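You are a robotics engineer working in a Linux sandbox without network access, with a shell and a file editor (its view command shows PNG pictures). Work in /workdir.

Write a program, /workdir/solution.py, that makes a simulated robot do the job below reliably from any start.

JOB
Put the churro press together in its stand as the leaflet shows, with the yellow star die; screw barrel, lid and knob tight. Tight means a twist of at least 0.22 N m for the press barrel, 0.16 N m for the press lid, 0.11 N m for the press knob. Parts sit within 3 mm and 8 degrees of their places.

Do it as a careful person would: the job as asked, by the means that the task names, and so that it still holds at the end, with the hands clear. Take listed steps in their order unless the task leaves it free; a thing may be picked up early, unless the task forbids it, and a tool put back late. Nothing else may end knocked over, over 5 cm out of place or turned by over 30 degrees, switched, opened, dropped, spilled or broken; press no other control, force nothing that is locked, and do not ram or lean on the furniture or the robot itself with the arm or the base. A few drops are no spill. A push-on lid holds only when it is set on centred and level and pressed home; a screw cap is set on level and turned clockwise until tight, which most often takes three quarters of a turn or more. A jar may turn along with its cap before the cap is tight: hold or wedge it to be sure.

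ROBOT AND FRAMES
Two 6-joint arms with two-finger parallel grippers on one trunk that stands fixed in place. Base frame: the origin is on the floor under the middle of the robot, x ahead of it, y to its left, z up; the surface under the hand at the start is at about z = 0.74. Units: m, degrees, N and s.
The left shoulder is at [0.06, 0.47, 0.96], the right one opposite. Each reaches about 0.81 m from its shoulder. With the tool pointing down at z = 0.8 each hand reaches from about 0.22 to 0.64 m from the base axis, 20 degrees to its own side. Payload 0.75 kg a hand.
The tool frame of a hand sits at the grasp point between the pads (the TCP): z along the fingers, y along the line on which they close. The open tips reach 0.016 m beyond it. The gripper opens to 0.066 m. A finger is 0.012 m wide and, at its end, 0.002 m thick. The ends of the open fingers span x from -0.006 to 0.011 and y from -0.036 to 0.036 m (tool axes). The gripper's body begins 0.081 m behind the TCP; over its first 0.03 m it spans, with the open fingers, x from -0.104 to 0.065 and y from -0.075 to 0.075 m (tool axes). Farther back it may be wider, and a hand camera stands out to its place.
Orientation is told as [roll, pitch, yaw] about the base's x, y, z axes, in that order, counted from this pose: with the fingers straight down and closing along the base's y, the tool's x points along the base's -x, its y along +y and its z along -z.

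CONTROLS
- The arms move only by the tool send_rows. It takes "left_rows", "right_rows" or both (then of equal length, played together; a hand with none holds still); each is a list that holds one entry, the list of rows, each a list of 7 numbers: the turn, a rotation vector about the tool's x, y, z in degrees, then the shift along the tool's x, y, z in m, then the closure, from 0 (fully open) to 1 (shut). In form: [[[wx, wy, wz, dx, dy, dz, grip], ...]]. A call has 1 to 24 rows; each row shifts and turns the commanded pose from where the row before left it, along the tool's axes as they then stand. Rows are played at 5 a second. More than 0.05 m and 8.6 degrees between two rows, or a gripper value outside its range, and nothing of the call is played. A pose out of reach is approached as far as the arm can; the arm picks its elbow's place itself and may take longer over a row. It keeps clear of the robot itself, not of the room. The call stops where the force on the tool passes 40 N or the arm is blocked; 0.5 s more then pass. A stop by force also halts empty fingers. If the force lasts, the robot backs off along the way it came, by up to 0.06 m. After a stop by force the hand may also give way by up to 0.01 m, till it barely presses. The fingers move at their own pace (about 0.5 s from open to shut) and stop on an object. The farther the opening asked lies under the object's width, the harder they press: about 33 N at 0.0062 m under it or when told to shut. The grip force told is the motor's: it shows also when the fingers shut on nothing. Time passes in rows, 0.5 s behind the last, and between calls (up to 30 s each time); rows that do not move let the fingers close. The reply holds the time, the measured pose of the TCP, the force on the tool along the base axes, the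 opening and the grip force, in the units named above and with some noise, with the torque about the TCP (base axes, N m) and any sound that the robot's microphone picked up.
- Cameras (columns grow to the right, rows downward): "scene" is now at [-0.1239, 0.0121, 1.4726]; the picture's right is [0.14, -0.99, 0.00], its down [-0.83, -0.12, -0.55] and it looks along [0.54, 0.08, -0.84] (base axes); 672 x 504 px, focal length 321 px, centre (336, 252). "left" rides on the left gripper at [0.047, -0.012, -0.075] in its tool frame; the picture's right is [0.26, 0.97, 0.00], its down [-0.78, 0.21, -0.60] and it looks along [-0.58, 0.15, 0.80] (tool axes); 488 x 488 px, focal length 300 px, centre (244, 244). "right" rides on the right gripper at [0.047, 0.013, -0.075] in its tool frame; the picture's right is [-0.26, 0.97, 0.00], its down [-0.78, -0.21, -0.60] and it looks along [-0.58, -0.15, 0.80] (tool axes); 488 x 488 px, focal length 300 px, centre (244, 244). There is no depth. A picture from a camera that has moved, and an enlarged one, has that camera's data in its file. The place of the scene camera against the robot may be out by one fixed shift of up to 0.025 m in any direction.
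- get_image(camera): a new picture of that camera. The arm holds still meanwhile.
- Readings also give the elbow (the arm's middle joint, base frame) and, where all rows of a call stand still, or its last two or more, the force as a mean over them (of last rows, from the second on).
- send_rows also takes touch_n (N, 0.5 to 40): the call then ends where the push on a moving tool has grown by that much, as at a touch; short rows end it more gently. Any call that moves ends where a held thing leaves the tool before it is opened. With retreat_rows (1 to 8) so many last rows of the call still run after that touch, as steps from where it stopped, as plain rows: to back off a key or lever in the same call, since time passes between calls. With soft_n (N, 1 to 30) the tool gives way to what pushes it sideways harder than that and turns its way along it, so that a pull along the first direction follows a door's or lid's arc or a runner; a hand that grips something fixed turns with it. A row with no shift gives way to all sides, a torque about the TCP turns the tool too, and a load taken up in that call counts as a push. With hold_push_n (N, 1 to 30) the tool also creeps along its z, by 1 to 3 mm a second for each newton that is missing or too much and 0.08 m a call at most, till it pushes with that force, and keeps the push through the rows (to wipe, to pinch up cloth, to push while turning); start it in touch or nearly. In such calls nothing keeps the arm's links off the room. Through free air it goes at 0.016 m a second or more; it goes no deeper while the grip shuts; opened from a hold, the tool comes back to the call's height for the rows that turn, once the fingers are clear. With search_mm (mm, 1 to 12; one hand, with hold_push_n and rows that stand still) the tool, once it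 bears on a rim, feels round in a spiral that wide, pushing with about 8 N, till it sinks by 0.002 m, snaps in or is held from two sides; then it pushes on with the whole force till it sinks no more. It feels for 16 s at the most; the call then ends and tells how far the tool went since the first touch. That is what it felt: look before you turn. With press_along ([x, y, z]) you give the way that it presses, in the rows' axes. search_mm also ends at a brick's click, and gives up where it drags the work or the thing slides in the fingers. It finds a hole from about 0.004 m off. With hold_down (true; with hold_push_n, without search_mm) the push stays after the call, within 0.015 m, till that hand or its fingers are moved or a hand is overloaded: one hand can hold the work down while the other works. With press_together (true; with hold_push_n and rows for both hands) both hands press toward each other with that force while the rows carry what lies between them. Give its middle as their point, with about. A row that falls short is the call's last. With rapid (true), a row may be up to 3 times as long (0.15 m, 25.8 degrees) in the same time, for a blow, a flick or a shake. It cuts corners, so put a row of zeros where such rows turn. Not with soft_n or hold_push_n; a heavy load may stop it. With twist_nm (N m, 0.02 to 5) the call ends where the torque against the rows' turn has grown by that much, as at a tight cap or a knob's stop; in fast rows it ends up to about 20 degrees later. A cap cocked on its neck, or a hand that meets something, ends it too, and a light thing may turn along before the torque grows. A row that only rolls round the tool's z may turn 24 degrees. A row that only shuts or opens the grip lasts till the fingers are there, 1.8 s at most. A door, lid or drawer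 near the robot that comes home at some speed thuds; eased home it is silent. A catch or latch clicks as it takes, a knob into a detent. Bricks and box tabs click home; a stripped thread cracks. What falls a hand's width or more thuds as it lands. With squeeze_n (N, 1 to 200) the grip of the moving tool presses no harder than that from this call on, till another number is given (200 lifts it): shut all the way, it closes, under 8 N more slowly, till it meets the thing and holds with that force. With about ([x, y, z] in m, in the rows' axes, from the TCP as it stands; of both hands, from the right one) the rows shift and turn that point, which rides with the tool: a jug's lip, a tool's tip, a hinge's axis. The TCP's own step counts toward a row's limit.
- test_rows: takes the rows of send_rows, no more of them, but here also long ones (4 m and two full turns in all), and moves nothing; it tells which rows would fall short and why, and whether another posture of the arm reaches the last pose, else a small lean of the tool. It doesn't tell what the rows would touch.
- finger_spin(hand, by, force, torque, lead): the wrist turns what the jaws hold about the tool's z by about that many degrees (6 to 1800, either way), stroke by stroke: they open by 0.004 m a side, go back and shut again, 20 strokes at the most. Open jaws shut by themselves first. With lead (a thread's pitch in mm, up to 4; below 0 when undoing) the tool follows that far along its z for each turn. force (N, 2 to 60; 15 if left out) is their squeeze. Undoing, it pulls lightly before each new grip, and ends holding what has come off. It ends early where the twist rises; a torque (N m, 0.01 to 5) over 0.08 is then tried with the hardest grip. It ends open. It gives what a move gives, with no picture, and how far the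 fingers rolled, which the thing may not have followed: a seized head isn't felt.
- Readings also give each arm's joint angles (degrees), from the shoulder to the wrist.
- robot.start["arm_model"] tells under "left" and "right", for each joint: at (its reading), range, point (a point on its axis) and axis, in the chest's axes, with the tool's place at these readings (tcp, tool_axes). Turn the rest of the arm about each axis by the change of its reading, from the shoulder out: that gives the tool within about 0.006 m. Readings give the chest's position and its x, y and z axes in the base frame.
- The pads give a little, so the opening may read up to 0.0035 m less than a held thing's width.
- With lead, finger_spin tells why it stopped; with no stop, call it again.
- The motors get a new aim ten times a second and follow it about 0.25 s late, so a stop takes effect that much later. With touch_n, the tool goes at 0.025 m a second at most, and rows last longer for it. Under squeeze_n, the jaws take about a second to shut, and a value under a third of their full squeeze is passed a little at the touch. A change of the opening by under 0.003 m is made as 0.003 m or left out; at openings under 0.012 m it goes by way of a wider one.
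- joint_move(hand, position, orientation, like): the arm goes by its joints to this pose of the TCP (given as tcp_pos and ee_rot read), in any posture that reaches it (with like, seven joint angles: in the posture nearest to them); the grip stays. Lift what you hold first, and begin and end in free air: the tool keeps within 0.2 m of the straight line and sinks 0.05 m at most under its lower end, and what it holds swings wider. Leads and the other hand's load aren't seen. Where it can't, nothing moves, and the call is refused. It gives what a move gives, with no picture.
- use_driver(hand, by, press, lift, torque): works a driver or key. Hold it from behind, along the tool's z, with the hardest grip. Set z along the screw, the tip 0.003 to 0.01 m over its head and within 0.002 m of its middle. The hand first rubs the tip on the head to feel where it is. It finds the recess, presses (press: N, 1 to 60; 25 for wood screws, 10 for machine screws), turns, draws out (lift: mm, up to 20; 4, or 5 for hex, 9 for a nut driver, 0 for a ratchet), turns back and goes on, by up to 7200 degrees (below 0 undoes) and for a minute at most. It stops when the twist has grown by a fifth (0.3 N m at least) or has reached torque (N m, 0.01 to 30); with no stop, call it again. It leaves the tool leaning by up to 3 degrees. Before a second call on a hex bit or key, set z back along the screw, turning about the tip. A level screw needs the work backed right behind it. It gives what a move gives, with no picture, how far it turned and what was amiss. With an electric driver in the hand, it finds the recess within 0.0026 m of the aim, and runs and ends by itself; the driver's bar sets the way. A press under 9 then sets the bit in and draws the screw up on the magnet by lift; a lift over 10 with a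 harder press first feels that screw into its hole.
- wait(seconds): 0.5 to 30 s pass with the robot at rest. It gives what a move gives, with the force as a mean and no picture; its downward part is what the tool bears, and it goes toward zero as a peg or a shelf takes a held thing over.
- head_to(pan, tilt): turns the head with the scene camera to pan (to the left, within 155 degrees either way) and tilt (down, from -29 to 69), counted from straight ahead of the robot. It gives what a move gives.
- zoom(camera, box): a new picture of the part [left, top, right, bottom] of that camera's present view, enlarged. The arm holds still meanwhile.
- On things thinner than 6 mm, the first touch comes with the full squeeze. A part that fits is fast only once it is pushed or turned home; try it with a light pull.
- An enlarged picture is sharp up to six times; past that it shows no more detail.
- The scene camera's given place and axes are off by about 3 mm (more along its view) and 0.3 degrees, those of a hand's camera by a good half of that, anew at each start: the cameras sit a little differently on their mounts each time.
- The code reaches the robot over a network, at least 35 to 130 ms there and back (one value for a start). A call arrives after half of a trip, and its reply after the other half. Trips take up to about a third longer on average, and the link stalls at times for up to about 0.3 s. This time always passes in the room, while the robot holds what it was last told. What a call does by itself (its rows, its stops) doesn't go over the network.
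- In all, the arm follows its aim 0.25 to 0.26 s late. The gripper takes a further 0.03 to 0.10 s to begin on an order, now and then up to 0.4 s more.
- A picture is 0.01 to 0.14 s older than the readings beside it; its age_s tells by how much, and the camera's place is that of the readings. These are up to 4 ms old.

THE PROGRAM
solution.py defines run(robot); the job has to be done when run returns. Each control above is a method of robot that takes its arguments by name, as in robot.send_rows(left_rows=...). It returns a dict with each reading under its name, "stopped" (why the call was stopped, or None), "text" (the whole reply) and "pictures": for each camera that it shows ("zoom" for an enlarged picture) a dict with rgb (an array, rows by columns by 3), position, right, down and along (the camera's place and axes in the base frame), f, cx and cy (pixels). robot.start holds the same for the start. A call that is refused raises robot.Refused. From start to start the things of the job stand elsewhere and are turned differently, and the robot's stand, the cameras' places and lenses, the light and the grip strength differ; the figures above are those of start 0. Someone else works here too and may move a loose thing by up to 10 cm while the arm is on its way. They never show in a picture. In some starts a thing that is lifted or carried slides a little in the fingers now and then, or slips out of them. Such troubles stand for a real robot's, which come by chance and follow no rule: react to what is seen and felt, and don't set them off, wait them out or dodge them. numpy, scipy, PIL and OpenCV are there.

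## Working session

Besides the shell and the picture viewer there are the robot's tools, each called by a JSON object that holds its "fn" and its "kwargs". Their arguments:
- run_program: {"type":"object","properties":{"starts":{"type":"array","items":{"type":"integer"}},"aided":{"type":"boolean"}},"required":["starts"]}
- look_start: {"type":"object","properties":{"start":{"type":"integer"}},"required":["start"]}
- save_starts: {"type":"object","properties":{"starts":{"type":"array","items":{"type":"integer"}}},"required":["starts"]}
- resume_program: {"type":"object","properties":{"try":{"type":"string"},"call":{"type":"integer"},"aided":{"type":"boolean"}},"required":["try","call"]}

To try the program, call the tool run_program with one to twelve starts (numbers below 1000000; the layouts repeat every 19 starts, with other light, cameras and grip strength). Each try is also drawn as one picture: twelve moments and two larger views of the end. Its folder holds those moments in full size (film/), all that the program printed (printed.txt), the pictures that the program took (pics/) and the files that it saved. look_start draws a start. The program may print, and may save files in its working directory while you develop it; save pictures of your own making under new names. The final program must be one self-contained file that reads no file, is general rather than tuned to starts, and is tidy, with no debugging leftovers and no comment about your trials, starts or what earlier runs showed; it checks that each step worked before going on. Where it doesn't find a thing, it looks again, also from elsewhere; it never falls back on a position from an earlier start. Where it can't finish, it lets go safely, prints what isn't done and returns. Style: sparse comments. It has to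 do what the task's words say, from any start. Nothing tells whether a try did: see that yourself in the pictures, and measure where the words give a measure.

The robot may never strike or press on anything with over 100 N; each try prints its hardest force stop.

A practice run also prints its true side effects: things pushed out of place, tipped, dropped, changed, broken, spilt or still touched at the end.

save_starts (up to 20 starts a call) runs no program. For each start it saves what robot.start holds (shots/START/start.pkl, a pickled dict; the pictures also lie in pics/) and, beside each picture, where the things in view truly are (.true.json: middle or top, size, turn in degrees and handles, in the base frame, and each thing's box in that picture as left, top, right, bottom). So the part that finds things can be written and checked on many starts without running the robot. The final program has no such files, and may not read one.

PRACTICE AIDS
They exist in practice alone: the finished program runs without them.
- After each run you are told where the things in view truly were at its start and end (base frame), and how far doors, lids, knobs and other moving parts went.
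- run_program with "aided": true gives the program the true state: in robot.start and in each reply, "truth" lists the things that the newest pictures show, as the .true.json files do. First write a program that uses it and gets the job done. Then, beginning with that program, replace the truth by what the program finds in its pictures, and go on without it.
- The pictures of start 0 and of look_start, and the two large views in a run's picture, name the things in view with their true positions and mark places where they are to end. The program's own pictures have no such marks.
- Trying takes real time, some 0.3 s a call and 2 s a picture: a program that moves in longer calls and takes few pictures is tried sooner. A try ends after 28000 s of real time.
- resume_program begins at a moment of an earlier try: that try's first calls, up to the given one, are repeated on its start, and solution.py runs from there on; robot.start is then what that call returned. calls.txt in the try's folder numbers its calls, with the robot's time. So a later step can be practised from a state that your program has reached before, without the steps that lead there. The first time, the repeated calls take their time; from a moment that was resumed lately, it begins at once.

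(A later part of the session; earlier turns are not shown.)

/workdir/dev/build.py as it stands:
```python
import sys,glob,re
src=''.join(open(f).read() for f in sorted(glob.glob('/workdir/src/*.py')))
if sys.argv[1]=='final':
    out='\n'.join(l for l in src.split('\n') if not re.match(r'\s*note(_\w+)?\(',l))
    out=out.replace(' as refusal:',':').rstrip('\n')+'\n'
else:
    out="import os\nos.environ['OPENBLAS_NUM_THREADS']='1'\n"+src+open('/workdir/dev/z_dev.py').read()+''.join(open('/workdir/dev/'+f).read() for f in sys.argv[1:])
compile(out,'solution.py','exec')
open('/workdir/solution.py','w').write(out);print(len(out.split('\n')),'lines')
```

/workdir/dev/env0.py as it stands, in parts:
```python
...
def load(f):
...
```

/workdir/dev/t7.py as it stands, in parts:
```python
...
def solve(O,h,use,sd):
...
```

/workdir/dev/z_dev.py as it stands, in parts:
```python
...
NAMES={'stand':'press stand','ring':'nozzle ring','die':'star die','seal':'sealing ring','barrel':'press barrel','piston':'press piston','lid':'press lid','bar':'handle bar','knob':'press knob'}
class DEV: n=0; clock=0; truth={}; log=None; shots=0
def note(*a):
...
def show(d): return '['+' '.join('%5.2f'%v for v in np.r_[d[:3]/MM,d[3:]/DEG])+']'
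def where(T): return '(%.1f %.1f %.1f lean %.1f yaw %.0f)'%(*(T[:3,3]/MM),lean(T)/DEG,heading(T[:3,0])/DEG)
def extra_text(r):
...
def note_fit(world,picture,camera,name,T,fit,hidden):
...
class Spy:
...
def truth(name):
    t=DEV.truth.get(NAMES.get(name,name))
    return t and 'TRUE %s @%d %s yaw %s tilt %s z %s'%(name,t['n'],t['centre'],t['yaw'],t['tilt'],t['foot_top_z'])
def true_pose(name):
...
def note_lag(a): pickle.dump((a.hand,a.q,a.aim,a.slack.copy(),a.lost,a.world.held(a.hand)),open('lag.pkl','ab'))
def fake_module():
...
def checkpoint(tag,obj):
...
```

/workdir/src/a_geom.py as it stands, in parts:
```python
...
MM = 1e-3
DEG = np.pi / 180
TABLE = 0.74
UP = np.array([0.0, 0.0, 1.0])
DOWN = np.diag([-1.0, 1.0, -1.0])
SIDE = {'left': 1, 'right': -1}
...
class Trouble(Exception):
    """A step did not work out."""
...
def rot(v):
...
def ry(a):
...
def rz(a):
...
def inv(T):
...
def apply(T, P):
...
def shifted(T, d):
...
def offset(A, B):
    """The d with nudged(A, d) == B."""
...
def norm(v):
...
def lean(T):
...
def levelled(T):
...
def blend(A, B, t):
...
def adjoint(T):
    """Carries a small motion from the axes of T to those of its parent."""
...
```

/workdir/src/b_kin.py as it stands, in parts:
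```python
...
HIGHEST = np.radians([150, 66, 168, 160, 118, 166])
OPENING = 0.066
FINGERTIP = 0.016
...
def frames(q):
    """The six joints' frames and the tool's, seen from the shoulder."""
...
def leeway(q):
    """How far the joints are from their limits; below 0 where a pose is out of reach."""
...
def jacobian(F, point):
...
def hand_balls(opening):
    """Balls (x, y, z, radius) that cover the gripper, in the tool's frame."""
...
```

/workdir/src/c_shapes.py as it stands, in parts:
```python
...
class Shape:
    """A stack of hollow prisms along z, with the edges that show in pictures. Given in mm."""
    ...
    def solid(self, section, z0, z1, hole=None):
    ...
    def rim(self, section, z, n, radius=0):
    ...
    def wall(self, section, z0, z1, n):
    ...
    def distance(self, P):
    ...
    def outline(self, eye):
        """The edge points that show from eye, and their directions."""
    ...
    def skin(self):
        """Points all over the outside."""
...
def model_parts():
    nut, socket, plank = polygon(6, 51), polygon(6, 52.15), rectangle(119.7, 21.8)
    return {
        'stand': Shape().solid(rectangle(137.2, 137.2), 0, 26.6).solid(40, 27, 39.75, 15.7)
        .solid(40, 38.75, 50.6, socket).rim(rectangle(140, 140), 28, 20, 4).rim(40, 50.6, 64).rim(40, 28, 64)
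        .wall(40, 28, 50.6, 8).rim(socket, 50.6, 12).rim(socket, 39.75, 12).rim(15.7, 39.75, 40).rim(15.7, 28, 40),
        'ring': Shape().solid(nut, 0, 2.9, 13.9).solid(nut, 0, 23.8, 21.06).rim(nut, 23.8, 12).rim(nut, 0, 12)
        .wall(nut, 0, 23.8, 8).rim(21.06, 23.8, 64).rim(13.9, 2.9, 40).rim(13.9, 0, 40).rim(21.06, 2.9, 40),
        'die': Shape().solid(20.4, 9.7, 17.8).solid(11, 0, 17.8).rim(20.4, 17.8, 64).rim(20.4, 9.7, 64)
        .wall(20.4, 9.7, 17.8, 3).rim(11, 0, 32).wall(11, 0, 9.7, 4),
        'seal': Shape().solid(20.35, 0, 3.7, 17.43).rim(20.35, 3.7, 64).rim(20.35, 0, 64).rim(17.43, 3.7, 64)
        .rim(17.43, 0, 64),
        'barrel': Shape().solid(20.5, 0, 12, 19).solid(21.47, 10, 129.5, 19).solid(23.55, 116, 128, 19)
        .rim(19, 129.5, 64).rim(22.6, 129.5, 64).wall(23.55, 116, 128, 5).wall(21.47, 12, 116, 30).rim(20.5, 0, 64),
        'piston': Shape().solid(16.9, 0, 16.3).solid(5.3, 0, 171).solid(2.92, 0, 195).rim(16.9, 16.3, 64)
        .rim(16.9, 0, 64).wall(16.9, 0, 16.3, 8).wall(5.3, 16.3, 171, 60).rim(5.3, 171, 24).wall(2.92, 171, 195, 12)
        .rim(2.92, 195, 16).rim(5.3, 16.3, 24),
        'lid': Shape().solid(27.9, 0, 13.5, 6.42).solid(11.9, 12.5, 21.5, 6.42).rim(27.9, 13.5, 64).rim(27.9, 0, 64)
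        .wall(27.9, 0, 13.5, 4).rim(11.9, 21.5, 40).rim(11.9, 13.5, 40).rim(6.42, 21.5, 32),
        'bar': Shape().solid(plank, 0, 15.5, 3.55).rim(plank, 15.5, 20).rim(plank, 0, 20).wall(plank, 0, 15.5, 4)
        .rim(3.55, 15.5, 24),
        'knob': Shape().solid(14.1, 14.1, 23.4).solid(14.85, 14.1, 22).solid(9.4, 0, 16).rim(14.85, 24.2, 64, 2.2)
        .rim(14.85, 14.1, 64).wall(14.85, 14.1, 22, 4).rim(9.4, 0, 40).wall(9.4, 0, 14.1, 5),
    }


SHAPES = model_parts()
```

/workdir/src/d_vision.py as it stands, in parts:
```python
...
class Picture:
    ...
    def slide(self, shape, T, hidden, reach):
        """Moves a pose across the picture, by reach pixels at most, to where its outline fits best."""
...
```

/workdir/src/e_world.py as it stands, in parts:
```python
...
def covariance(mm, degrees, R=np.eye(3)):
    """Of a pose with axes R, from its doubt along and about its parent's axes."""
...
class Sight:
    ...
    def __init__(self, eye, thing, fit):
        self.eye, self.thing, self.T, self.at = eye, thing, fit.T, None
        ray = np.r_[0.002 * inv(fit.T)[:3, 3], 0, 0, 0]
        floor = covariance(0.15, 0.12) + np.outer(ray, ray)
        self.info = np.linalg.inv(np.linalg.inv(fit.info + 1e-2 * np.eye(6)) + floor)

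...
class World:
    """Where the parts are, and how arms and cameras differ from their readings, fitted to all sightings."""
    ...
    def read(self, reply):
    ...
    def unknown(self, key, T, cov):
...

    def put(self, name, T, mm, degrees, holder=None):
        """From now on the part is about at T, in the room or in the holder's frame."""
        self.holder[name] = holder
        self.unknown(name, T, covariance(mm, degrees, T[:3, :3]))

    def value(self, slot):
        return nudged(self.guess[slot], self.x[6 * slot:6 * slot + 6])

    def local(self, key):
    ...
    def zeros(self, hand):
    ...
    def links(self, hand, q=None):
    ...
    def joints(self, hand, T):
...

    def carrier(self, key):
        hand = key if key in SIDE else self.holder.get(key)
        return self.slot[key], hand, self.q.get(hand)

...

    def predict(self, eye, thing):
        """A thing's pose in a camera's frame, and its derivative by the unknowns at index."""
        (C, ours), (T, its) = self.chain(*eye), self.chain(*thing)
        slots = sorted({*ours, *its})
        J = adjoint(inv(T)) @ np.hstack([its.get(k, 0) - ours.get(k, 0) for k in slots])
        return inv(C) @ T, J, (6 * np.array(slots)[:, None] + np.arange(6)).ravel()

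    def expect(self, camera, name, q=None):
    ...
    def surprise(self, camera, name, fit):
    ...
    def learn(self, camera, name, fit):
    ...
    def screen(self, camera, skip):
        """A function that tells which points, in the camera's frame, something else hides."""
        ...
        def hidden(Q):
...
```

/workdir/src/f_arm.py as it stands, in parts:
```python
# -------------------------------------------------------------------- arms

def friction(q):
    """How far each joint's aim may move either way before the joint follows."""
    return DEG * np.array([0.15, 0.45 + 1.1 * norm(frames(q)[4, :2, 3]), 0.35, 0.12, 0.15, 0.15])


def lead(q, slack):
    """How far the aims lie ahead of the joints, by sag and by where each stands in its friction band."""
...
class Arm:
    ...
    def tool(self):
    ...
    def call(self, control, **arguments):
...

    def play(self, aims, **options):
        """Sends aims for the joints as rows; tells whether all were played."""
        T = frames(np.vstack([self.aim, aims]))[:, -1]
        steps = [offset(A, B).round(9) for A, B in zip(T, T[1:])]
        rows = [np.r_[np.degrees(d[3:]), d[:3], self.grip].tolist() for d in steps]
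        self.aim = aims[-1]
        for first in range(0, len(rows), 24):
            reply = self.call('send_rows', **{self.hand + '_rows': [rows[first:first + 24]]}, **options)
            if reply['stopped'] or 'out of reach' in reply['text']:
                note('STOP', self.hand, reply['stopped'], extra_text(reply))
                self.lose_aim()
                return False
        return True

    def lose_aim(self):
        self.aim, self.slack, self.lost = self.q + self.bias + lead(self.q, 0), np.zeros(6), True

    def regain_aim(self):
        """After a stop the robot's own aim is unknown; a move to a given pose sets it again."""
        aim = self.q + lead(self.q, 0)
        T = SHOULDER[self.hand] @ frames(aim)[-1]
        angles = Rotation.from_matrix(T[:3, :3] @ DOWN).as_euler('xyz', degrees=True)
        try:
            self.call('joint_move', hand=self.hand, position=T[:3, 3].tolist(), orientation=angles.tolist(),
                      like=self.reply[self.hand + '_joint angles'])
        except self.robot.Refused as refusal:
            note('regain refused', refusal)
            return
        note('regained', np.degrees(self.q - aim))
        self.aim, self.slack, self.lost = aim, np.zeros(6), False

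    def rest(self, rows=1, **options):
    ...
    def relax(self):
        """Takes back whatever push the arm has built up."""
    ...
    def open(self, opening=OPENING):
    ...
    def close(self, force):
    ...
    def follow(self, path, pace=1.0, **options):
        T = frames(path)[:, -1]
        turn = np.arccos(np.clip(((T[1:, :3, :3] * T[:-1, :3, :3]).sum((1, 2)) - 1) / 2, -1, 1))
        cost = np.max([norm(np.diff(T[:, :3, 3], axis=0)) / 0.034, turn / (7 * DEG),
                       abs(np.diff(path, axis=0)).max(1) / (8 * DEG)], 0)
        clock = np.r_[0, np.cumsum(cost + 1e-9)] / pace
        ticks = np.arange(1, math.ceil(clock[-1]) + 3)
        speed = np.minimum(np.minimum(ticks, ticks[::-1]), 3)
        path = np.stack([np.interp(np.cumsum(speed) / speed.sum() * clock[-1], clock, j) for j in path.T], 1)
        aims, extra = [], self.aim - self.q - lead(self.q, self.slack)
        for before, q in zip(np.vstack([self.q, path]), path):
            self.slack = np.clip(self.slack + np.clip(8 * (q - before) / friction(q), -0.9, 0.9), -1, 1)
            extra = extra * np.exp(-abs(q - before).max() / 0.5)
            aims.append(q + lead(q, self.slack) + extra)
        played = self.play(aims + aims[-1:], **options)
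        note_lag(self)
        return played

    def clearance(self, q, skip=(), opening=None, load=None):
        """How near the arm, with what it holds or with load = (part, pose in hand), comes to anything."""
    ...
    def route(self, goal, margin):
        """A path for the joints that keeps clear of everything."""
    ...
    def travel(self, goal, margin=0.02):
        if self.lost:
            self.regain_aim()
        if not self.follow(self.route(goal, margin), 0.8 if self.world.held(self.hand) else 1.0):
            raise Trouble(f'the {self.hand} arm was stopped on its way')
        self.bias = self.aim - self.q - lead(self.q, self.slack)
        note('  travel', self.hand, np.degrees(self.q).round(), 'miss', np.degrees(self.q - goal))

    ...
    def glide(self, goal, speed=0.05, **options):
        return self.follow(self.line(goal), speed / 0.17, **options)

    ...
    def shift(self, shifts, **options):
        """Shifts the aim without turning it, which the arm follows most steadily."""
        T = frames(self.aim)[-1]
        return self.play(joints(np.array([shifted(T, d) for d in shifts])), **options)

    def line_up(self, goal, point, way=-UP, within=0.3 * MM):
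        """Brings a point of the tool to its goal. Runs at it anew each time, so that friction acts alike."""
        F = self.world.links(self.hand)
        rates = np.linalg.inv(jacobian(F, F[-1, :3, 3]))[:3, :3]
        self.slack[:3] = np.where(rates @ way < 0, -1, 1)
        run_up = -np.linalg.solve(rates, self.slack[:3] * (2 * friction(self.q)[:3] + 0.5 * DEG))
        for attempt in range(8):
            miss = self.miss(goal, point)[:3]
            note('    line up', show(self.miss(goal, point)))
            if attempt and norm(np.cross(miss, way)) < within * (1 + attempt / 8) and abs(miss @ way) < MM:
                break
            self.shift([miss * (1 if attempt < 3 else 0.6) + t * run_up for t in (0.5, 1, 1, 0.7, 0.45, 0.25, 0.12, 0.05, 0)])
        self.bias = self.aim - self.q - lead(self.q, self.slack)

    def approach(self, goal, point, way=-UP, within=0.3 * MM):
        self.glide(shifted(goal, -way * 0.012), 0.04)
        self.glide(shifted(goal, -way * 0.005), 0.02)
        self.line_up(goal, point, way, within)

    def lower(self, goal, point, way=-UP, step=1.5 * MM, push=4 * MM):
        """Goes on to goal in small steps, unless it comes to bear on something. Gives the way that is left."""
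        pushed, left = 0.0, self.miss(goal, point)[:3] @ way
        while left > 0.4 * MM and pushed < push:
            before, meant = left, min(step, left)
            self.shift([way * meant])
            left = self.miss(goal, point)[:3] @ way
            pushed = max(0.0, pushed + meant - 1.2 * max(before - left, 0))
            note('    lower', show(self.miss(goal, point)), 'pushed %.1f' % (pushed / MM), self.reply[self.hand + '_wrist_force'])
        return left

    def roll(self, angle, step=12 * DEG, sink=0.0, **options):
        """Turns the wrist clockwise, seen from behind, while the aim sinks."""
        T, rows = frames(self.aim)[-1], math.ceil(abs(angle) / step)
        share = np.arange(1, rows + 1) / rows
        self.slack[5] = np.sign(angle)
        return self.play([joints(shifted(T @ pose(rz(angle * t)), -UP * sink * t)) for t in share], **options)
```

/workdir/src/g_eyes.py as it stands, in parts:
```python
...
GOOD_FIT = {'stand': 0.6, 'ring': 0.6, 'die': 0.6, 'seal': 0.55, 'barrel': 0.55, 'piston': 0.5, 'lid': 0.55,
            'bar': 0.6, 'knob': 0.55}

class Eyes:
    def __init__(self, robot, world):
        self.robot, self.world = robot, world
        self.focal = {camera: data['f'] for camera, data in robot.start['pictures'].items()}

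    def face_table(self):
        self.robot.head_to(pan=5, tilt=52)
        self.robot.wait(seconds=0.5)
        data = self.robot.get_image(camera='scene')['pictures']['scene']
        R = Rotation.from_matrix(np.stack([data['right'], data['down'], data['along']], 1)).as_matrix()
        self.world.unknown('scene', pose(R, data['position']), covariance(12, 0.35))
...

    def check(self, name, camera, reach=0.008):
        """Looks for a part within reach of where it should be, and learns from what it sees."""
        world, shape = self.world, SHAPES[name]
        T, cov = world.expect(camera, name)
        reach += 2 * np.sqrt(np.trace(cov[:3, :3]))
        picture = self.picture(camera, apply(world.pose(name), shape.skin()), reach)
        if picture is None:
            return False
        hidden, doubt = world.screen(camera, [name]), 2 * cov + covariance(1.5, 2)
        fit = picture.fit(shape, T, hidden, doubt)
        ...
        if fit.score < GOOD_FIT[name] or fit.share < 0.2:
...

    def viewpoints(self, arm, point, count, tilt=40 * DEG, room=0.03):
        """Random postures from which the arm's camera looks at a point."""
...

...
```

View /workdir/v/a.png

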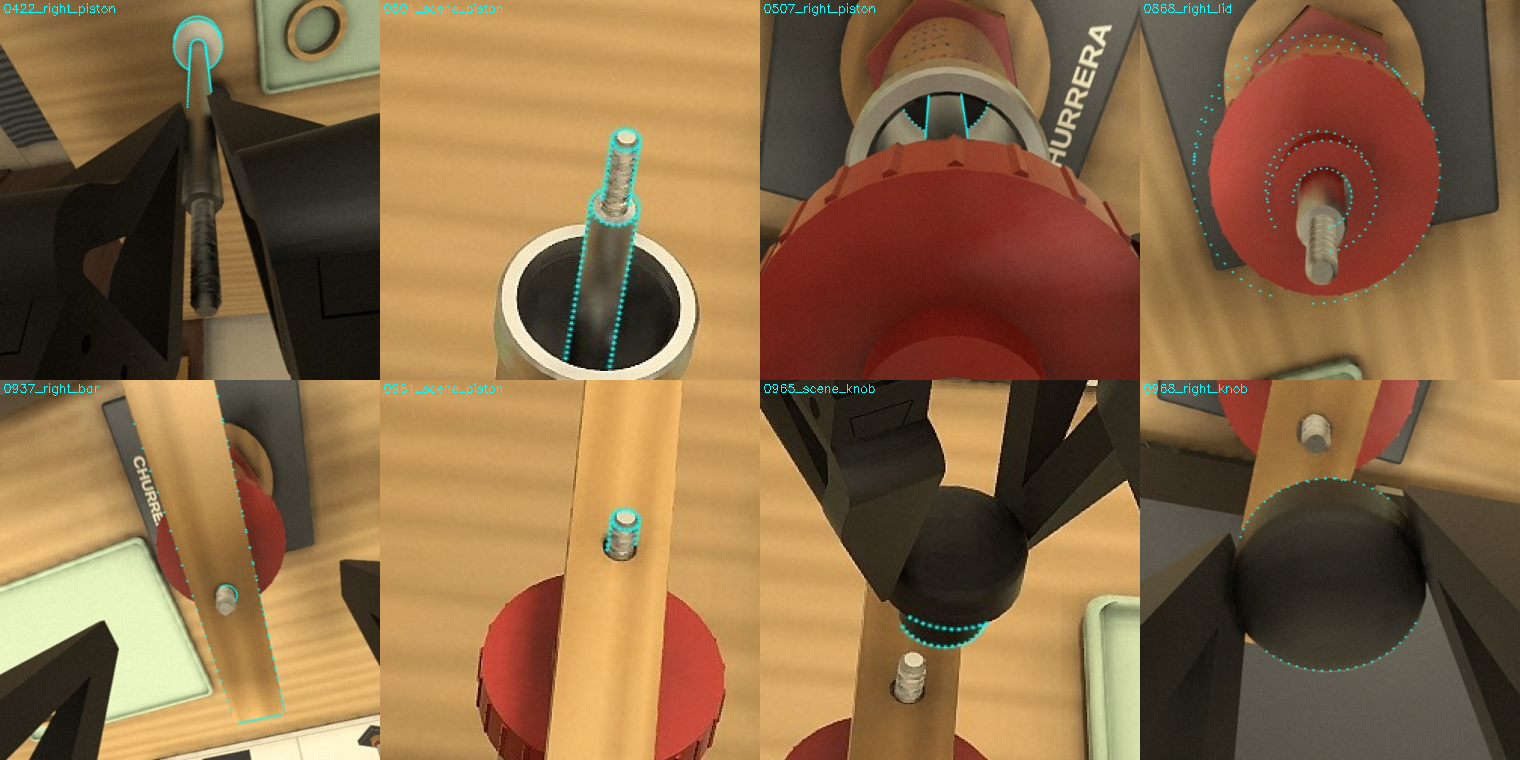

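```bash
cd /workdir && cp -r src dev/src_old1 && python3 - <<'EOF'
def sub(f,*pairs):
    s=open('src/'+f).read()
    for a,b in zip(pairs[::2],pairs[1::2]):
        assert s.count(a)==1,(f,a,s.count(a));s=s.replace(a,b)
    open('src/'+f,'w').write(s)
def cut(f,a,b,new):
    s=open('src/'+f).read();i=s.index(a);j=s.index(b,i) if b else len(s);open('src/'+f,'w').write(s[:i]+new+s[j:])
open('dev/ed.py','w').write('''def sub(f,*pairs):
    f='/workdir/'+(f if '/' in f else 'src/'+f);s=open(f).read()
    for a,b in zip(pairs[::2],pairs[1::2]):
        assert s.count(a)==1,(f,a,s.count(a));s=s.replace(a,b)
    open(f,'w').write(s)
def cut(f,a,b,new):
    f='/workdir/'+(f if '/' in f else 'src/'+f);s=open(f).read();i=s.index(a);j=s.index(b,i) if b else len(s);open(f,'w').write(s[:i]+new+s[j:])
''')
cut('c_shapes.py',"        'barrel': Shape()","        'lid':",'''        'barrel': Shape().solid(20.5, 0, 12).solid(21.47, 10, 105).solid(21.47, 10, 129.7, 19)
        .solid(23.55, 116, 128, 19).rim(19, 129.7, 64).rim(22.6, 129.7, 64).wall(23.55, 116, 128, 5)
        .wall(21.47, 12, 116, 30).rim(20.5, 0, 64),
        'piston': Shape().solid(16.9, 0, 16.3).solid(5.3, 0, 170.5).solid(2.92, 0, 194.7).rim(16.9, 16.3, 64)
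        .rim(16.9, 0, 64).wall(16.9, 0, 16.3, 8).wall(5.3, 16.3, 170.5, 60).rim(5.3, 170.5, 24)
        .wall(2.92, 170.5, 194.7, 22).rim(2.92, 195.6, 32, 0.9).rim(5.3, 16.3, 24),
''')
cut('e_world.py','    def put(self','    def value(','''    def put(self, name, T, mm, degrees, holder=None):
        """From now on the part is about at T and goes along with its holder, a hand or the stand."""
        self.holder[name] = holder
        T = inv(self.frame(holder)) @ T
        self.unknown(name, T, covariance(mm, degrees, T[:3, :3]))

''')
cut('e_world.py','    def carrier(self','    def predict(','''    def frame(self, holder):
        return self.tool(holder) if holder in SIDE else self.local(holder) if holder else pose()

    def carrier(self, key):
        holder = key if key in SIDE else self.holder.get(key)
        return self.slot[key], holder, self.q[holder] if holder in SIDE else self.slot.get(holder)

    def pose(self, key):
        """Of a part or a camera, in the room."""
        return self.frame(self.carrier(key)[1]) @ self.local(key)

    def held(self, hand):
        return next((name for name, holder in self.holder.items() if holder == hand), None)

    def chain(self, slot, holder, state):
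        T, motions = self.value(slot), {}
        if holder in SIDE:
            F = self.links(holder, state)
            T = F[-1] @ T
            motions = {self.slot[holder, 'base']: adjoint(self.local((holder, 'base'))),
                       self.slot[holder, 'joints']: jacobian(F, np.zeros(3))}
        elif holder:
            T, motions = self.value(state) @ T, {state: adjoint(self.value(state))}
        return T, {**motions, slot: adjoint(T)}

''')
sub('e_world.py','floor = covariance(0.15, 0.12) + np.outer(ray, ray)','floor = (covariance(0.15, 0.15) + np.outer(ray, ray)) / max(fit.share, 0.2)')
cut('f_arm.py','    def line_up(','    def approach(','''    def line_up(self, goal, point, way=-UP, within=0.35 * MM):
        """Brings a point of the tool to its goal. Runs at it anew each time, so that friction acts alike."""
        F = self.world.links(self.hand)
        rates = np.linalg.inv(jacobian(F, F[-1, :3, 3]))[:3, :3]
        self.slack[:3] = np.where(rates @ way < 0, -1, 1)
        lacking = np.maximum(2 * friction(self.q)[:3] + 0.4 * DEG - abs(rates @ way) * RUN_UP, 0)
        back, aside = -RUN_UP * way, -np.linalg.solve(rates, self.slack[:3] * lacking)
        run = [0.6 * back, back + aside / 2, back + aside, back + aside, *np.outer([1, 0.7, 0.45, 0.25, 0.1, 0], back)]
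        for attempt in range(10):
            miss = self.miss(goal, point)
            note('    line up', show(miss))
            askew = 0 < attempt < 4 and norm(miss[3:]) > 0.7 * DEG
            if attempt and not askew and norm(np.cross(miss[:3], way)) < within * (1 + attempt / 10):
                break
            turn, A = rot(miss[3:] * askew), frames(self.aim)[-1]
            A = pose(turn @ A[:3, :3], apply(A, point) + miss[:3] * (1 if attempt < 3 else 0.6)) @ pose(p=-point)
            self.play(joints(np.array([shifted(A, d) for d in run])))
        self.bias = self.aim - self.q - lead(self.q, self.slack)

''')
cut('f_arm.py','    def approach(','    def lower(','''    def approach(self, goal, point, way=-UP, within=0.35 * MM):
        self.glide(shifted(goal, -way * 0.008), 0.04)
        self.line_up(goal, point, way, within)

''')
cut('f_arm.py','    def play(','    def regain_aim(','''    def play(self, aims, **options):
        """Sends aims for the joints as rows."""
        T, rows = frames(np.vstack([self.aim, aims]))[:, -1], []
        for A, B in zip(T, T[1:]):
            d = offset(A, B).round(9)
            pieces = math.ceil(max(norm(d[:3]) / 0.045, norm(d[3:]) / (8.4 * DEG if d[:5].any() else 22 * DEG), 1))
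            for k in range(pieces):
                d = offset(blend(A, B, k / pieces), blend(A, B, (k + 1) / pieces)).round(9)
                rows.append(np.r_[np.degrees(d[3:]), d[:3], self.grip].tolist())
        self.aim = aims[-1]
        for first in range(0, len(rows), 24):
            reply = self.call('send_rows', **{self.hand + '_rows': [rows[first:first + 24]]}, **options)
            if reply['stopped'] or 'out of reach' in reply['text']:
                note('STOP', self.hand, reply['stopped'], extra_text(reply))
                self.aim, self.lost = self.q, True
                self.regain_aim()
                raise Trouble(f'the {self.hand} arm was stopped')

''')
sub('f_arm.py',"# -------------------------------------------------------------------- arms\n\n","# -------------------------------------------------------------------- arms\n\nRUN_UP = 0.02\n\n\n",
"""        played = self.play(aims + aims[-1:], **options)
        note_lag(self)
        return played
""","""        self.play(aims + aims[-1:], **options)
""",
"""        if not self.follow(self.route(goal, margin), 0.8 if self.world.held(self.hand) else 1.0):
            raise Trouble(f'the {self.hand} arm was stopped on its way')
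""","""        self.follow(self.route(goal, margin), 0.8 if self.world.held(self.hand) else 1.0)
""","return self.follow(self.line","self.follow(self.line","return self.play(joints(np.array([shifted(T, d) for d in shifts]","self.play(joints(np.array([shifted(T, d) for d in shifts]","return self.play([joints(shifted(T @","self.play([joints(shifted(T @")
cut('g_eyes.py','    def check(','    def viewpoints(','''    def check(self, name, camera, reach=0.006):
        """Looks for a part within reach of where it should be, and learns from what it sees."""
        world, shape, holder = self.world, SHAPES[name], self.world.holder[name]
        (T, cov), hidden = world.expect(camera, name), world.screen(camera, [name])
        edges = shape.outline(inv(T)[:3, 3])[0]
        edges = edges[~hidden(apply(T, edges))]
        reach += 2 * np.sqrt(np.trace(cov[:3, :3]))
        picture = self.picture(camera, apply(world.pose(name), edges), reach) if len(edges) > 20 else None
        if picture is None:
            note('  hidden', name, camera)
            return False
        mm, degrees = PLAY['hand' if holder in SIDE else holder or ('flat' if name in HEAVY else 'loose')]
        fit = picture.fit(shape, T, hidden, 2 * cov + covariance(0.6, 0.3))
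        if fit.score < 0.88 or world.surprise(camera, name, fit) > 20:
            slid = picture.slide(shape, T, hidden, int(min(reach * picture.f / norm(apply(T, edges)).mean(), 200)))
            for share in (0.1, 1):
                other = picture.fit(shape, slid, hidden, 2 * cov + covariance(0.6, 0.3)
                                    + share * covariance(mm, degrees, world.local(name)[:3, :3]))
                fit = other if other.score > fit.score + 0.03 else fit
        note_fit(world, picture, camera, name, T, fit, hidden)
        if fit.score < GOOD_FIT[name]:
            return False
        if world.surprise(camera, name, fit) > 50:
            world.put(name, world.pose(camera) @ fit.T, mm, degrees, holder)
        world.learn(camera, name, fit)
        return True

''')
sub('g_eyes.py',"\n\nclass Eyes:","""
HEAVY = ('stand', 'left tray', 'right tray')
PLAY = {'hand': ([3, 0.6, 3], [1, 6, 1]), 'stand': ([1, 1, 2], [1.5, 1.5, 8]), 'flat': ([5, 5, 0.1], [0.05, 0.05, 6]),
        'loose': (4, 6)}


class Eyes:""".lstrip('\n'))
EOF
cat > src/i_plan.py <<'EOF'
# ---------------------------------------------------------------- planning

PAD = UP * 0.012
SYMMETRY = {'stand': 60, 'ring': 60, 'bar': 180}
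Grip = namedtuple('Grip', 'T tilt width force back')
Seat = namedtuple('Seat', 'onto over entry release rest tilt')
Thread = namedtuple('Thread', 'pitch twist')


def grips(name, height, width, tilts, force=60, aside=0, back=45):
    """Tool poses in a part's frame, with the fingertips down to height, leaning about the closing axis."""
    found = []
    for tilt in np.radians(sorted({*tilts, *(-t for t in tilts)})):
        pad = UP * MM * (height + 6.5 * abs(np.sin(tilt)) + 4 * np.cos(tilt))
        T = pose(rz(30 * DEG * (SYMMETRY.get(name) == 60)), pad) @ pose(ry(tilt) @ DOWN, [0, aside * MM, 0]) @ pose(p=-PAD)
        body = hand_balls(0)[hand_balls(0)[:, 3] > 0]
        if name == 'stand' or (SHAPES[name].distance(apply(T, body[:, :3])) > body[:, 3] + 0.004).all():
            found.append(Grip(T, abs(tilt), width * MM, force, back * MM))
    return found


GRIPS = {
    'stand': [grip for aside in (33, -33) for grip in grips('stand', 41.5, 11, (0, 15, 30, 40, 50), aside=aside)],
    'ring': grips('ring', 13.3, 51, (0, 15, 30), 25),
    'die': grips('die', 13.5, 40.8, (0, 15, 30), 20),
    'seal': grips('seal', 1.2, 2.9, (0, 15, 30), 8, 18.9),
    'barrel': grips('barrel', 117.5, 47.1, (0,)) + grips('barrel', 92, 42.9, (20, 30), back=65)
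    + grips('barrel', 60, 42.9, (45, 60, 75, 90, 105, 120, 135), back=75),
    'piston': grips('piston', 136, 10.6, (0, 15, 30, 45, 60), back=80) + grips('piston', 95, 10.6, (45, 60, 75, 90)),
    'lid': grips('lid', 1.8, 55.8, (0, 15, 30, 40)),
    'bar': grips('bar', 2.5, 21.8, (0, 15, 30, 40), 30),
    'knob': grips('knob', 12.5, 29.7, (0, 15, 30, 40)),
}

# Heights of each part's foot above the table, and how far the hand that brings it may lean.
SEATS = {name: Seat(onto, *np.multiply(heights, MM), tilt * DEG) for name, onto, *heights, tilt in [
    ('ring', 'stand', 50.6, 50.6, 39.8, 39.8, 20),
    ('die', 'ring', 63.6, 53.9, 50.4, 33.6, 20),
    ('seal', 'ring', 63.6, 63.6, 62.4, 51.9, 20),
    ('barrel', 'ring', 63.6, 63.6, 63.5, 56, 1),
    ('piston', 'barrel', 186, 186, 52, 52, 80),
    ('lid', 'piston', 248, 211, 185.5, 178, 1),
    ('bar', 'piston', 248, 248, 222.3, 222.3, 50),
    ('knob', 'piston', 248, 248, 247.5, 238, 1)]}

# The twist to be read at the wrist: what makes it tight, with a margin and the wrist's own friction.
THREADS = {'barrel': Thread(2.5 * MM, 0.5), 'lid': Thread(2.5 * MM, 0.4), 'knob': Thread(2.5 * MM, 0.3)}


def turns(name):
    return np.array([pose(rz(a)) for a in np.radians(np.arange(0, 360, SYMMETRY.get(name, 15)))])


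def backed(T, distance):
    return T @ pose(p=[0, 0, -distance])


def strain(q):
    """How awkward postures are."""
    stretch, fold = np.maximum(75 * DEG - q[..., 2], 0) / (25 * DEG), np.maximum(35 * DEG - q[..., 4], 0) / (20 * DEG)
    return np.where(leeway(q) > 0.02, stretch ** 2 + fold ** 2 + 0.2 * q[..., 3] ** 2 + 0.03 * q[..., 5] ** 2, np.inf)


def easiest(arm, options, skip, width, extra=0.0):
    """The cost and the index of the best of several sequences of tool poses."""
    q = arm.world.joints(arm.hand, options)
    cost = strain(q).max(1) + extra + np.where(np.ptp(q, axis=1).max(1) < 1.5, 0, np.inf)
    ok = np.isfinite(cost)
    if ok.any():
        room = arm.clearance(q[ok], skip, min(width + 0.014, OPENING)).min(1)
        cost[ok] += np.where(room > -MM, (np.maximum(0.008 - room, 0) / 0.004) ** 2 - 10 * room + 0.5, np.inf)
    return cost.min(), cost.argmin()


def take(arm, name, grip, T):
    """The cost of gripping a part that is at T, and the tool's pose in the part's frame."""
    G = turns(name) @ grip.T
    cost, best = easiest(arm, np.stack([backed(T @ G, 0.007), backed(T @ G, grip.back)], 1), [name], grip.width)
    return cost + 0.5 * grip.tilt ** 2, G[best]


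def lookout(hand, name, T):
    """Where the tool waits above a seat: far enough aside that a part over the pin does not hide it."""
    aside = T[..., :3, :3] @ [-0.015, 0.035 * SIDE[hand], 0] * [1, 1, 0] * (SEATS[name].onto == 'piston')
    T = T.copy()
    T[..., :3, 3] += aside + UP * (SEATS[name].over + 0.022)
    return T


def fit_in(arm, name, inside, width):
    """The cost of bringing a part that sits in the hand like this to its seat, and its turn in the stand."""
    seat, stand = SEATS[name], arm.world.pose('stand')
    options = turns('any' if name == 'bar' else name)
    T = stand @ options @ inv(inside)
    extra = 2.0 * (abs(options[:, 1, 0]) > 0.01) if name == 'bar' else 0.0
    if name in THREADS:
        extra = 0.5 * abs(arm.world.joints(arm.hand, pose(p=UP * seat.entry) @ T)[:, 5] + 2.5)
    poses = [lookout(arm.hand, name, T), *(pose(p=UP * z) @ T for z in (seat.over + 0.02, seat.release + 0.008))]
    cost, best = easiest(arm, np.stack(poses, 1), [name, 'piston'], width, extra)
    return cost, options[best]


def plan(arms, name, T, find_spots):
    """Which arm takes a part, with which grip, and where it is set down on the way, if at all."""
    ways = [(arm, grip) for arm in arms for grip in GRIPS[name]]
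    first = np.array([take(arm, name, grip, T)[0] for arm, grip in ways])
    last = np.array([fit_in(arm, name, inv(grip.T), grip.width)[0] + 3 * (grip.tilt / SEATS[name].tilt) ** 2
                     if grip.tilt < SEATS[name].tilt else np.inf for arm, grip in ways])
    plans = [((first + last).min(), (first + last).argmin(), None)]
    for spot in find_spots(name) if plans[0][0] > first.min() + last.min() + 5 else []:
        there = np.array([take(arm, name, grip, spot)[0] if min(a - first.min(), b - last.min()) < 4 else np.inf
                          for (arm, grip), a, b in zip(ways, first, last)])
        plans.append(((first + there).min() + (there + last).min() + 4, (first + there).argmin(), spot))
    cost, best, spot = min(plans, key=lambda plan: plan[0])
    if not np.isfinite(cost):
        raise Trouble(f'no arm can bring the {name}')
    note('PLAN', name, ways[best][0].hand, 'tilt %.0f cost %.1f (direct %.1f, last %.1f)' % (ways[best][1].tilt / DEG, cost, plans[0][0], last.min()), spot is not None and where(spot))
    return *ways[best], spot


EOF
cat > src/j_job.py <<'EOF'
# ----------------------------------------------------------------- the job

class Job:
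    def __init__(self, robot):
        self.robot, self.world = robot, World()
        self.world.read(robot.start)
        self.arms = {hand: Arm(robot, self.world, hand) for hand in SIDE}
        self.eyes = Eyes(robot, self.world)
        self.turned = dict.fromkeys(THREADS, 0.0)

    def park(self, but=None):
        for arm in self.arms.values():
            if arm is not but:
                arm.park()

    def hover(self, arm, name, grip, G):
        """Waits over a part and looks at it; tells whether it still is where it was."""
        world, before = self.world, self.world.pose(name)
        self.park(but=arm)
        arm.open()
        arm.travel(world.joints(arm.hand, backed(before @ G, grip.back)))
        if not self.eyes.check(name, arm.hand, 0.015):
            del world.holder[name]
            raise Trouble(f'the {name} is not where it was')
        moved = offset(before, world.pose(name))
        return norm(moved[:3]) < 0.008 and norm(moved[3:]) < 12 * DEG

    def seize(self, arm, name, grip, goal):
        way = goal[:3, 2]
        arm.open(grip.width + 0.014)
        overlap = np.clip(SHAPES[name].height - apply(grip.T, UP * FINGERTIP)[2], 0, 0.006)
        arm.approach(backed(goal, overlap + 0.002), PAD, way, 0.6 * MM)
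        left = arm.lower(goal, PAD, way, 2 * MM)
        if left > 0.003:
            raise Trouble(f'the fingers do not get round the {name}')
        arm.close(grip.force)
        note('CLOSED', name, '%.1f' % (arm.opening / MM), arm.reply[arm.hand + '_grip_force'], show(arm.miss(goal, PAD)))
        if not 0.7 * grip.width - MM < arm.opening < grip.width + 0.003:
            raise Trouble(f'the fingers missed the {name}')

    def take_hold(self, arm, name, grip, goal):
        T = self.world.pose(name)
        self.seize(arm, name, grip, goal)
        centring = arm.miss(goal, PAD)[:3] @ arm.tool[:3, 1] * arm.tool[:3, 1]
        give = ([2.5, 1.5, 0.7], [2, 2, 1]) if name == 'seal' else ([0.8, 0.6, 0.6], 0.8)
        self.world.put(name, shifted(T, -centring), *give, arm.hand)

    def still_held(self, arm, name, grip):
        if arm.opening < 0.7 * grip.width - MM or not self.eyes.check(name, arm.hand):
            raise Trouble(f'the {name} has slipped')
        note('  in hand', name, '%.1f' % (arm.opening / MM), where(pose(DOWN) @ self.world.local(name)), truth(name))

    def pick(self, arm, name, grip):
        world = self.world
        for _ in range(3):
            cost, G = take(arm, name, grip, world.pose(name))
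            if not np.isfinite(cost):
                raise Trouble(f'the {name} is out of reach')
            if self.hover(arm, name, grip, G):
                break
        self.take_hold(arm, name, grip, world.pose(name) @ G)
        arm.glide(shifted(arm.tool, UP * 0.04))
        self.still_held(arm, name, grip)

    def let_go(self, arm, back):
        arm.relax()
        arm.open(arm.opening + 0.016)
        arm.glide(backed(arm.tool, back))

    def set_down(self, arm, name, grip, spot):
        world = self.world
        G = take(arm, name, grip._replace(T=inv(world.local(name))), spot)[1]
        spot = spot @ G @ world.local(name)
        arm.travel(world.joints(arm.hand, shifted(spot, UP * 0.035) @ inv(world.local(name))))
        self.eyes.check(name, 'scene')
        self.still_held(arm, name, grip)
        goal, foot = spot @ inv(world.local(name)), world.local(name)[:3, 3]
        arm.approach(shifted(goal, UP * 0.005), foot, within=3 * MM)
        arm.lower(shifted(goal, -UP * 0.004), foot, push=2.5 * MM)
        world.put(name, pose(spot[:3, :3], [*world.pose(name)[:2, 3], spot[2, 3]]), [2, 2, 0.5], [0.5, 0.5, 3])
        self.let_go(arm, grip.back)
        note('SET DOWN', name, where(world.pose(name)), truth(name))

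    def fetch(self, name):
        """Gets a part into the hand that can fit it."""
        for _ in range(3):
            self.locate(name)
            arm, grip, spot = plan(self.arms.values(), name, self.world.pose(name), self.free_spots)
            self.pick(arm, name, grip)
            if spot is None:
                return arm, grip
            self.set_down(arm, name, grip, spot)
        raise Trouble(f'the {name} does not come within reach')

    def insert(self, arm, name, grip):
        """Lowers a held part onto its seat, or onto the start of its thread."""
        world, eyes, seat = self.world, self.eyes, SEATS[name]
        eyes.check(seat.onto, 'scene')
        for attempt in range(6):
            cost, turn = fit_in(arm, name, world.local(name), grip.width)
            if not np.isfinite(cost):
                raise Trouble(f'the {name} sits badly in the hand')
            arm.travel(world.joints(arm.hand, lookout(arm.hand, name, world.pose('stand') @ turn @ inv(world.local(name)))))
            if not any([eyes.check('stand', camera) for camera in ('scene', arm.hand)]):
                raise Trouble('the stand is not where it was')
            for camera in ('scene', arm.hand) if seat.onto != 'stand' else ():
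                eyes.check(seat.onto, camera)
            eyes.check(name, 'scene')
            self.still_held(arm, name, grip)

            inside, onto = world.local(name), world.pose(seat.onto)
            mouth = apply(onto, UP * (TABLE + seat.entry - onto[2, 3]))[:2]
            mouth += 0.25 * MM * attempt * (attempt > 1) * np.array([np.cos(2.4 * attempt), np.sin(2.4 * attempt)])
            base = pose((world.pose('stand') @ turn)[:3, :3], [*mouth, TABLE]) @ inv(inside)
            left = self.sink(arm, name, base, inside[:3, 3])
            note('SUNK', name, 'left %.1f' % (left / MM), where(inv(world.pose('stand')) @ world.pose(name)))
            if left < 2.5 * MM:
                return
            arm.glide(shifted(base, UP * (seat.over + 0.015)), 0.03)
        raise Trouble(f'the {name} does not go into its place')

    def sink(self, arm, name, base, foot):
        """Gives how far above its mark the part has come to rest."""
        seat = SEATS[name]
        arm.glide(shifted(base, UP * (seat.over + 0.016)))
        arm.approach(shifted(base, UP * (seat.entry + 0.003)), foot)
        if seat.entry - seat.release > 0.02:
            if arm.lower(shifted(base, UP * (seat.entry - 0.008)), foot) > 0.002:
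                return seat.entry - seat.release
            arm.glide(shifted(base, UP * (seat.release + 0.007)), 0.025)
        beyond = 0.0 if seat.release - seat.rest > 0.01 else 0.003
        return arm.lower(shifted(base, UP * (seat.release - beyond)), foot) - beyond

    def leave(self, arm, name, back, height):
        """Lets go of a part that should now stand at a height on the press's axis."""
        world = self.world
        T = levelled(inv(world.pose('stand')) @ world.pose(name))
        T[:3, 3] = [*T[:2, 3] * (0.6 if name in ('bar', 'knob') else 0), height]
        world.put(name, world.pose('stand') @ T, [0.5, 0.5, 1] if height < 0.2 else 1, [0.6, 0.6, 3], 'stand')
        self.let_go(arm, back)

    def thread_left(self, name):
        """The angle that a thread should still have to go."""
        return (SEATS[name].release - SEATS[name].rest) / THREADS[name].pitch * 2 * np.pi - self.turned[name]

    def stroke(self, arm, name):
        """Screws as far as the wrist goes and lets go; tells whether the thread is tight."""
        pitch, twist = THREADS[name]
        firm = 0
        while firm < 2 and arm.q[5] < HIGHEST[5] - 6 * DEG:
            step = np.clip(self.thread_left(name) - 40 * DEG, 4 * DEG, 60 * DEG) if abs(arm.twist) < 0.2 else 1.5 * DEG
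            step = min(0.7 * DEG if firm else step, HIGHEST[5] - 4 * DEG - arm.q[5])
            arm.roll(step, 8 * DEG, pitch * step / (2 * np.pi))
            self.turned[name] += step
            firm = firm + 1 if -arm.twist > twist else 0
            note('  screw', name, '%.0f twist %.2f lag %.2f' % (self.turned[name] / DEG, arm.twist, (arm.aim - arm.q)[5] / DEG), where(inv(self.world.pose('stand')) @ self.world.pose(name)), arm.reply[arm.hand + '_wrist_force'])
        self.leave(arm, name, 0.02, SEATS[name].rest + max(self.thread_left(name), 0) * pitch / (2 * np.pi) * (firm < 2))
        return firm == 2

    def regrip(self, arm, name, roll):
        """Grips a part of the press from straight above, with the wrist at about this roll."""
        world, grip = self.world, next(grip for grip in GRIPS[name] if not grip.tilt)
        G = turns(name) @ grip.T
        q = world.joints(arm.hand, backed(levelled(world.pose(name)) @ G, 0.02))
        best = abs(q[:, 5] - roll).argmin()
        if abs(q[best] - arm.q)[:5].max() < 0.15 and name != 'bar':
            arm.roll(q[best, 5] - arm.q[5], 20 * DEG)
            self.eyes.check(name, arm.hand)
        else:
            self.hover(arm, name, grip._replace(back=SEATS[name].over - SEATS[name].rest + 0.03), G[best])
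        note('REGRIP', name, where(world.local(name)), truth(name))
        self.take_hold(arm, name, grip, world.pose(name) @ G[best])


EOF
cat > dev/x7.py <<'EOF'
def resume(robot,f):
    fake_module()
    DEV.n,DEV.truth,(world,arms,eyes)=pickle.load(open(f,'rb'));robot=Spy(robot);eyes.robot=robot
    for a in arms.values(): a.robot=robot
    job=Job.__new__(Job);job.robot,job.world,job.arms,job.eyes,job.turned=robot,world,arms,eyes,dict.fromkeys(THREADS,0.)
    return job
def run(robot):
    try:
        job=resume(robot,'/workdir/runs/016_start22/cp_bar.pkl');w=job.world;a=job.arms['right'];e=job.eyes
        w.sights=w.sights[:45];e.check('stand','scene')
        for n in list(SEATS)[:-1]: w.put(n,shifted(w.pose('stand'),UP*SEATS[n].rest),[.5,.5,.3],.6,'stand')
        g=[g for g in GRIPS['knob'] if not g.tilt][0]
        job.pick(a,'knob',g);job.insert(a,'knob',g)
        checkpoint('knob',(w,job.arms,e))
        tr=lambda *N:' '.join('%s %s y%s t%s;'%(n,DEV.truth[NAMES[n]]['centre'],DEV.truth[NAMES[n]]['yaw'],DEV.truth[NAMES[n]]['tilt']) for n in N)
        total=0
        for stroke in range(5):
            while a.q[5]<150*DEG and abs(a.twist)<.3:
                a.roll(10*DEG,8*DEG,2*MM/36);total+=10
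                note('  screw',total,'%.2f'%a.twist,where(w.pose('knob')),a.reply['right_wrist_force'])
                if total%60==0 or total<30: e.picture('scene',apply(w.pose('knob'),SHAPES['knob'].skin()),.05);note('T',total,tr('knob','piston','bar'))
            t=a.twist;job.leave(a,'knob',.02,w.pose('knob')[2,3]-TABLE)
            if abs(t)>.3 or 'thud' in a.reply['text']: break
            job.regrip(a,'knob',-2.65)
        a.park();e.check('knob','scene');note('T',total,tr('knob','piston','bar'))
    except Exception: note(traceback.format_exc());print(traceback.format_exc()[-300:])
EOF
sed -i "s/return t and 'TRUE %s @%d %s yaw %s tilt %s z %s'%(name,t\['n'\],t\['centre'\],t\['yaw'\],t\['tilt'\],t\['foot_top_z'\])/return t and 'TRUE@%d %s y%d t%s'%(t['n'],t['centre'],t['yaw'],t['tilt'])/" dev/z_dev.py
python3 dev/build.py x7.py; sed -n '937,938p' runs/016_start22/calls.txt | cut -c1-100; grep -c . runs/016_start22/calls.txt; head -2 runs/016_start22/calls.txt | cut -c1-100
```

```text
1330 lines
937 1070.9 s zoom
938 1072.0 s send_rows
1527
1 0.8 s joint_move
2 5.4 s send_rows
```

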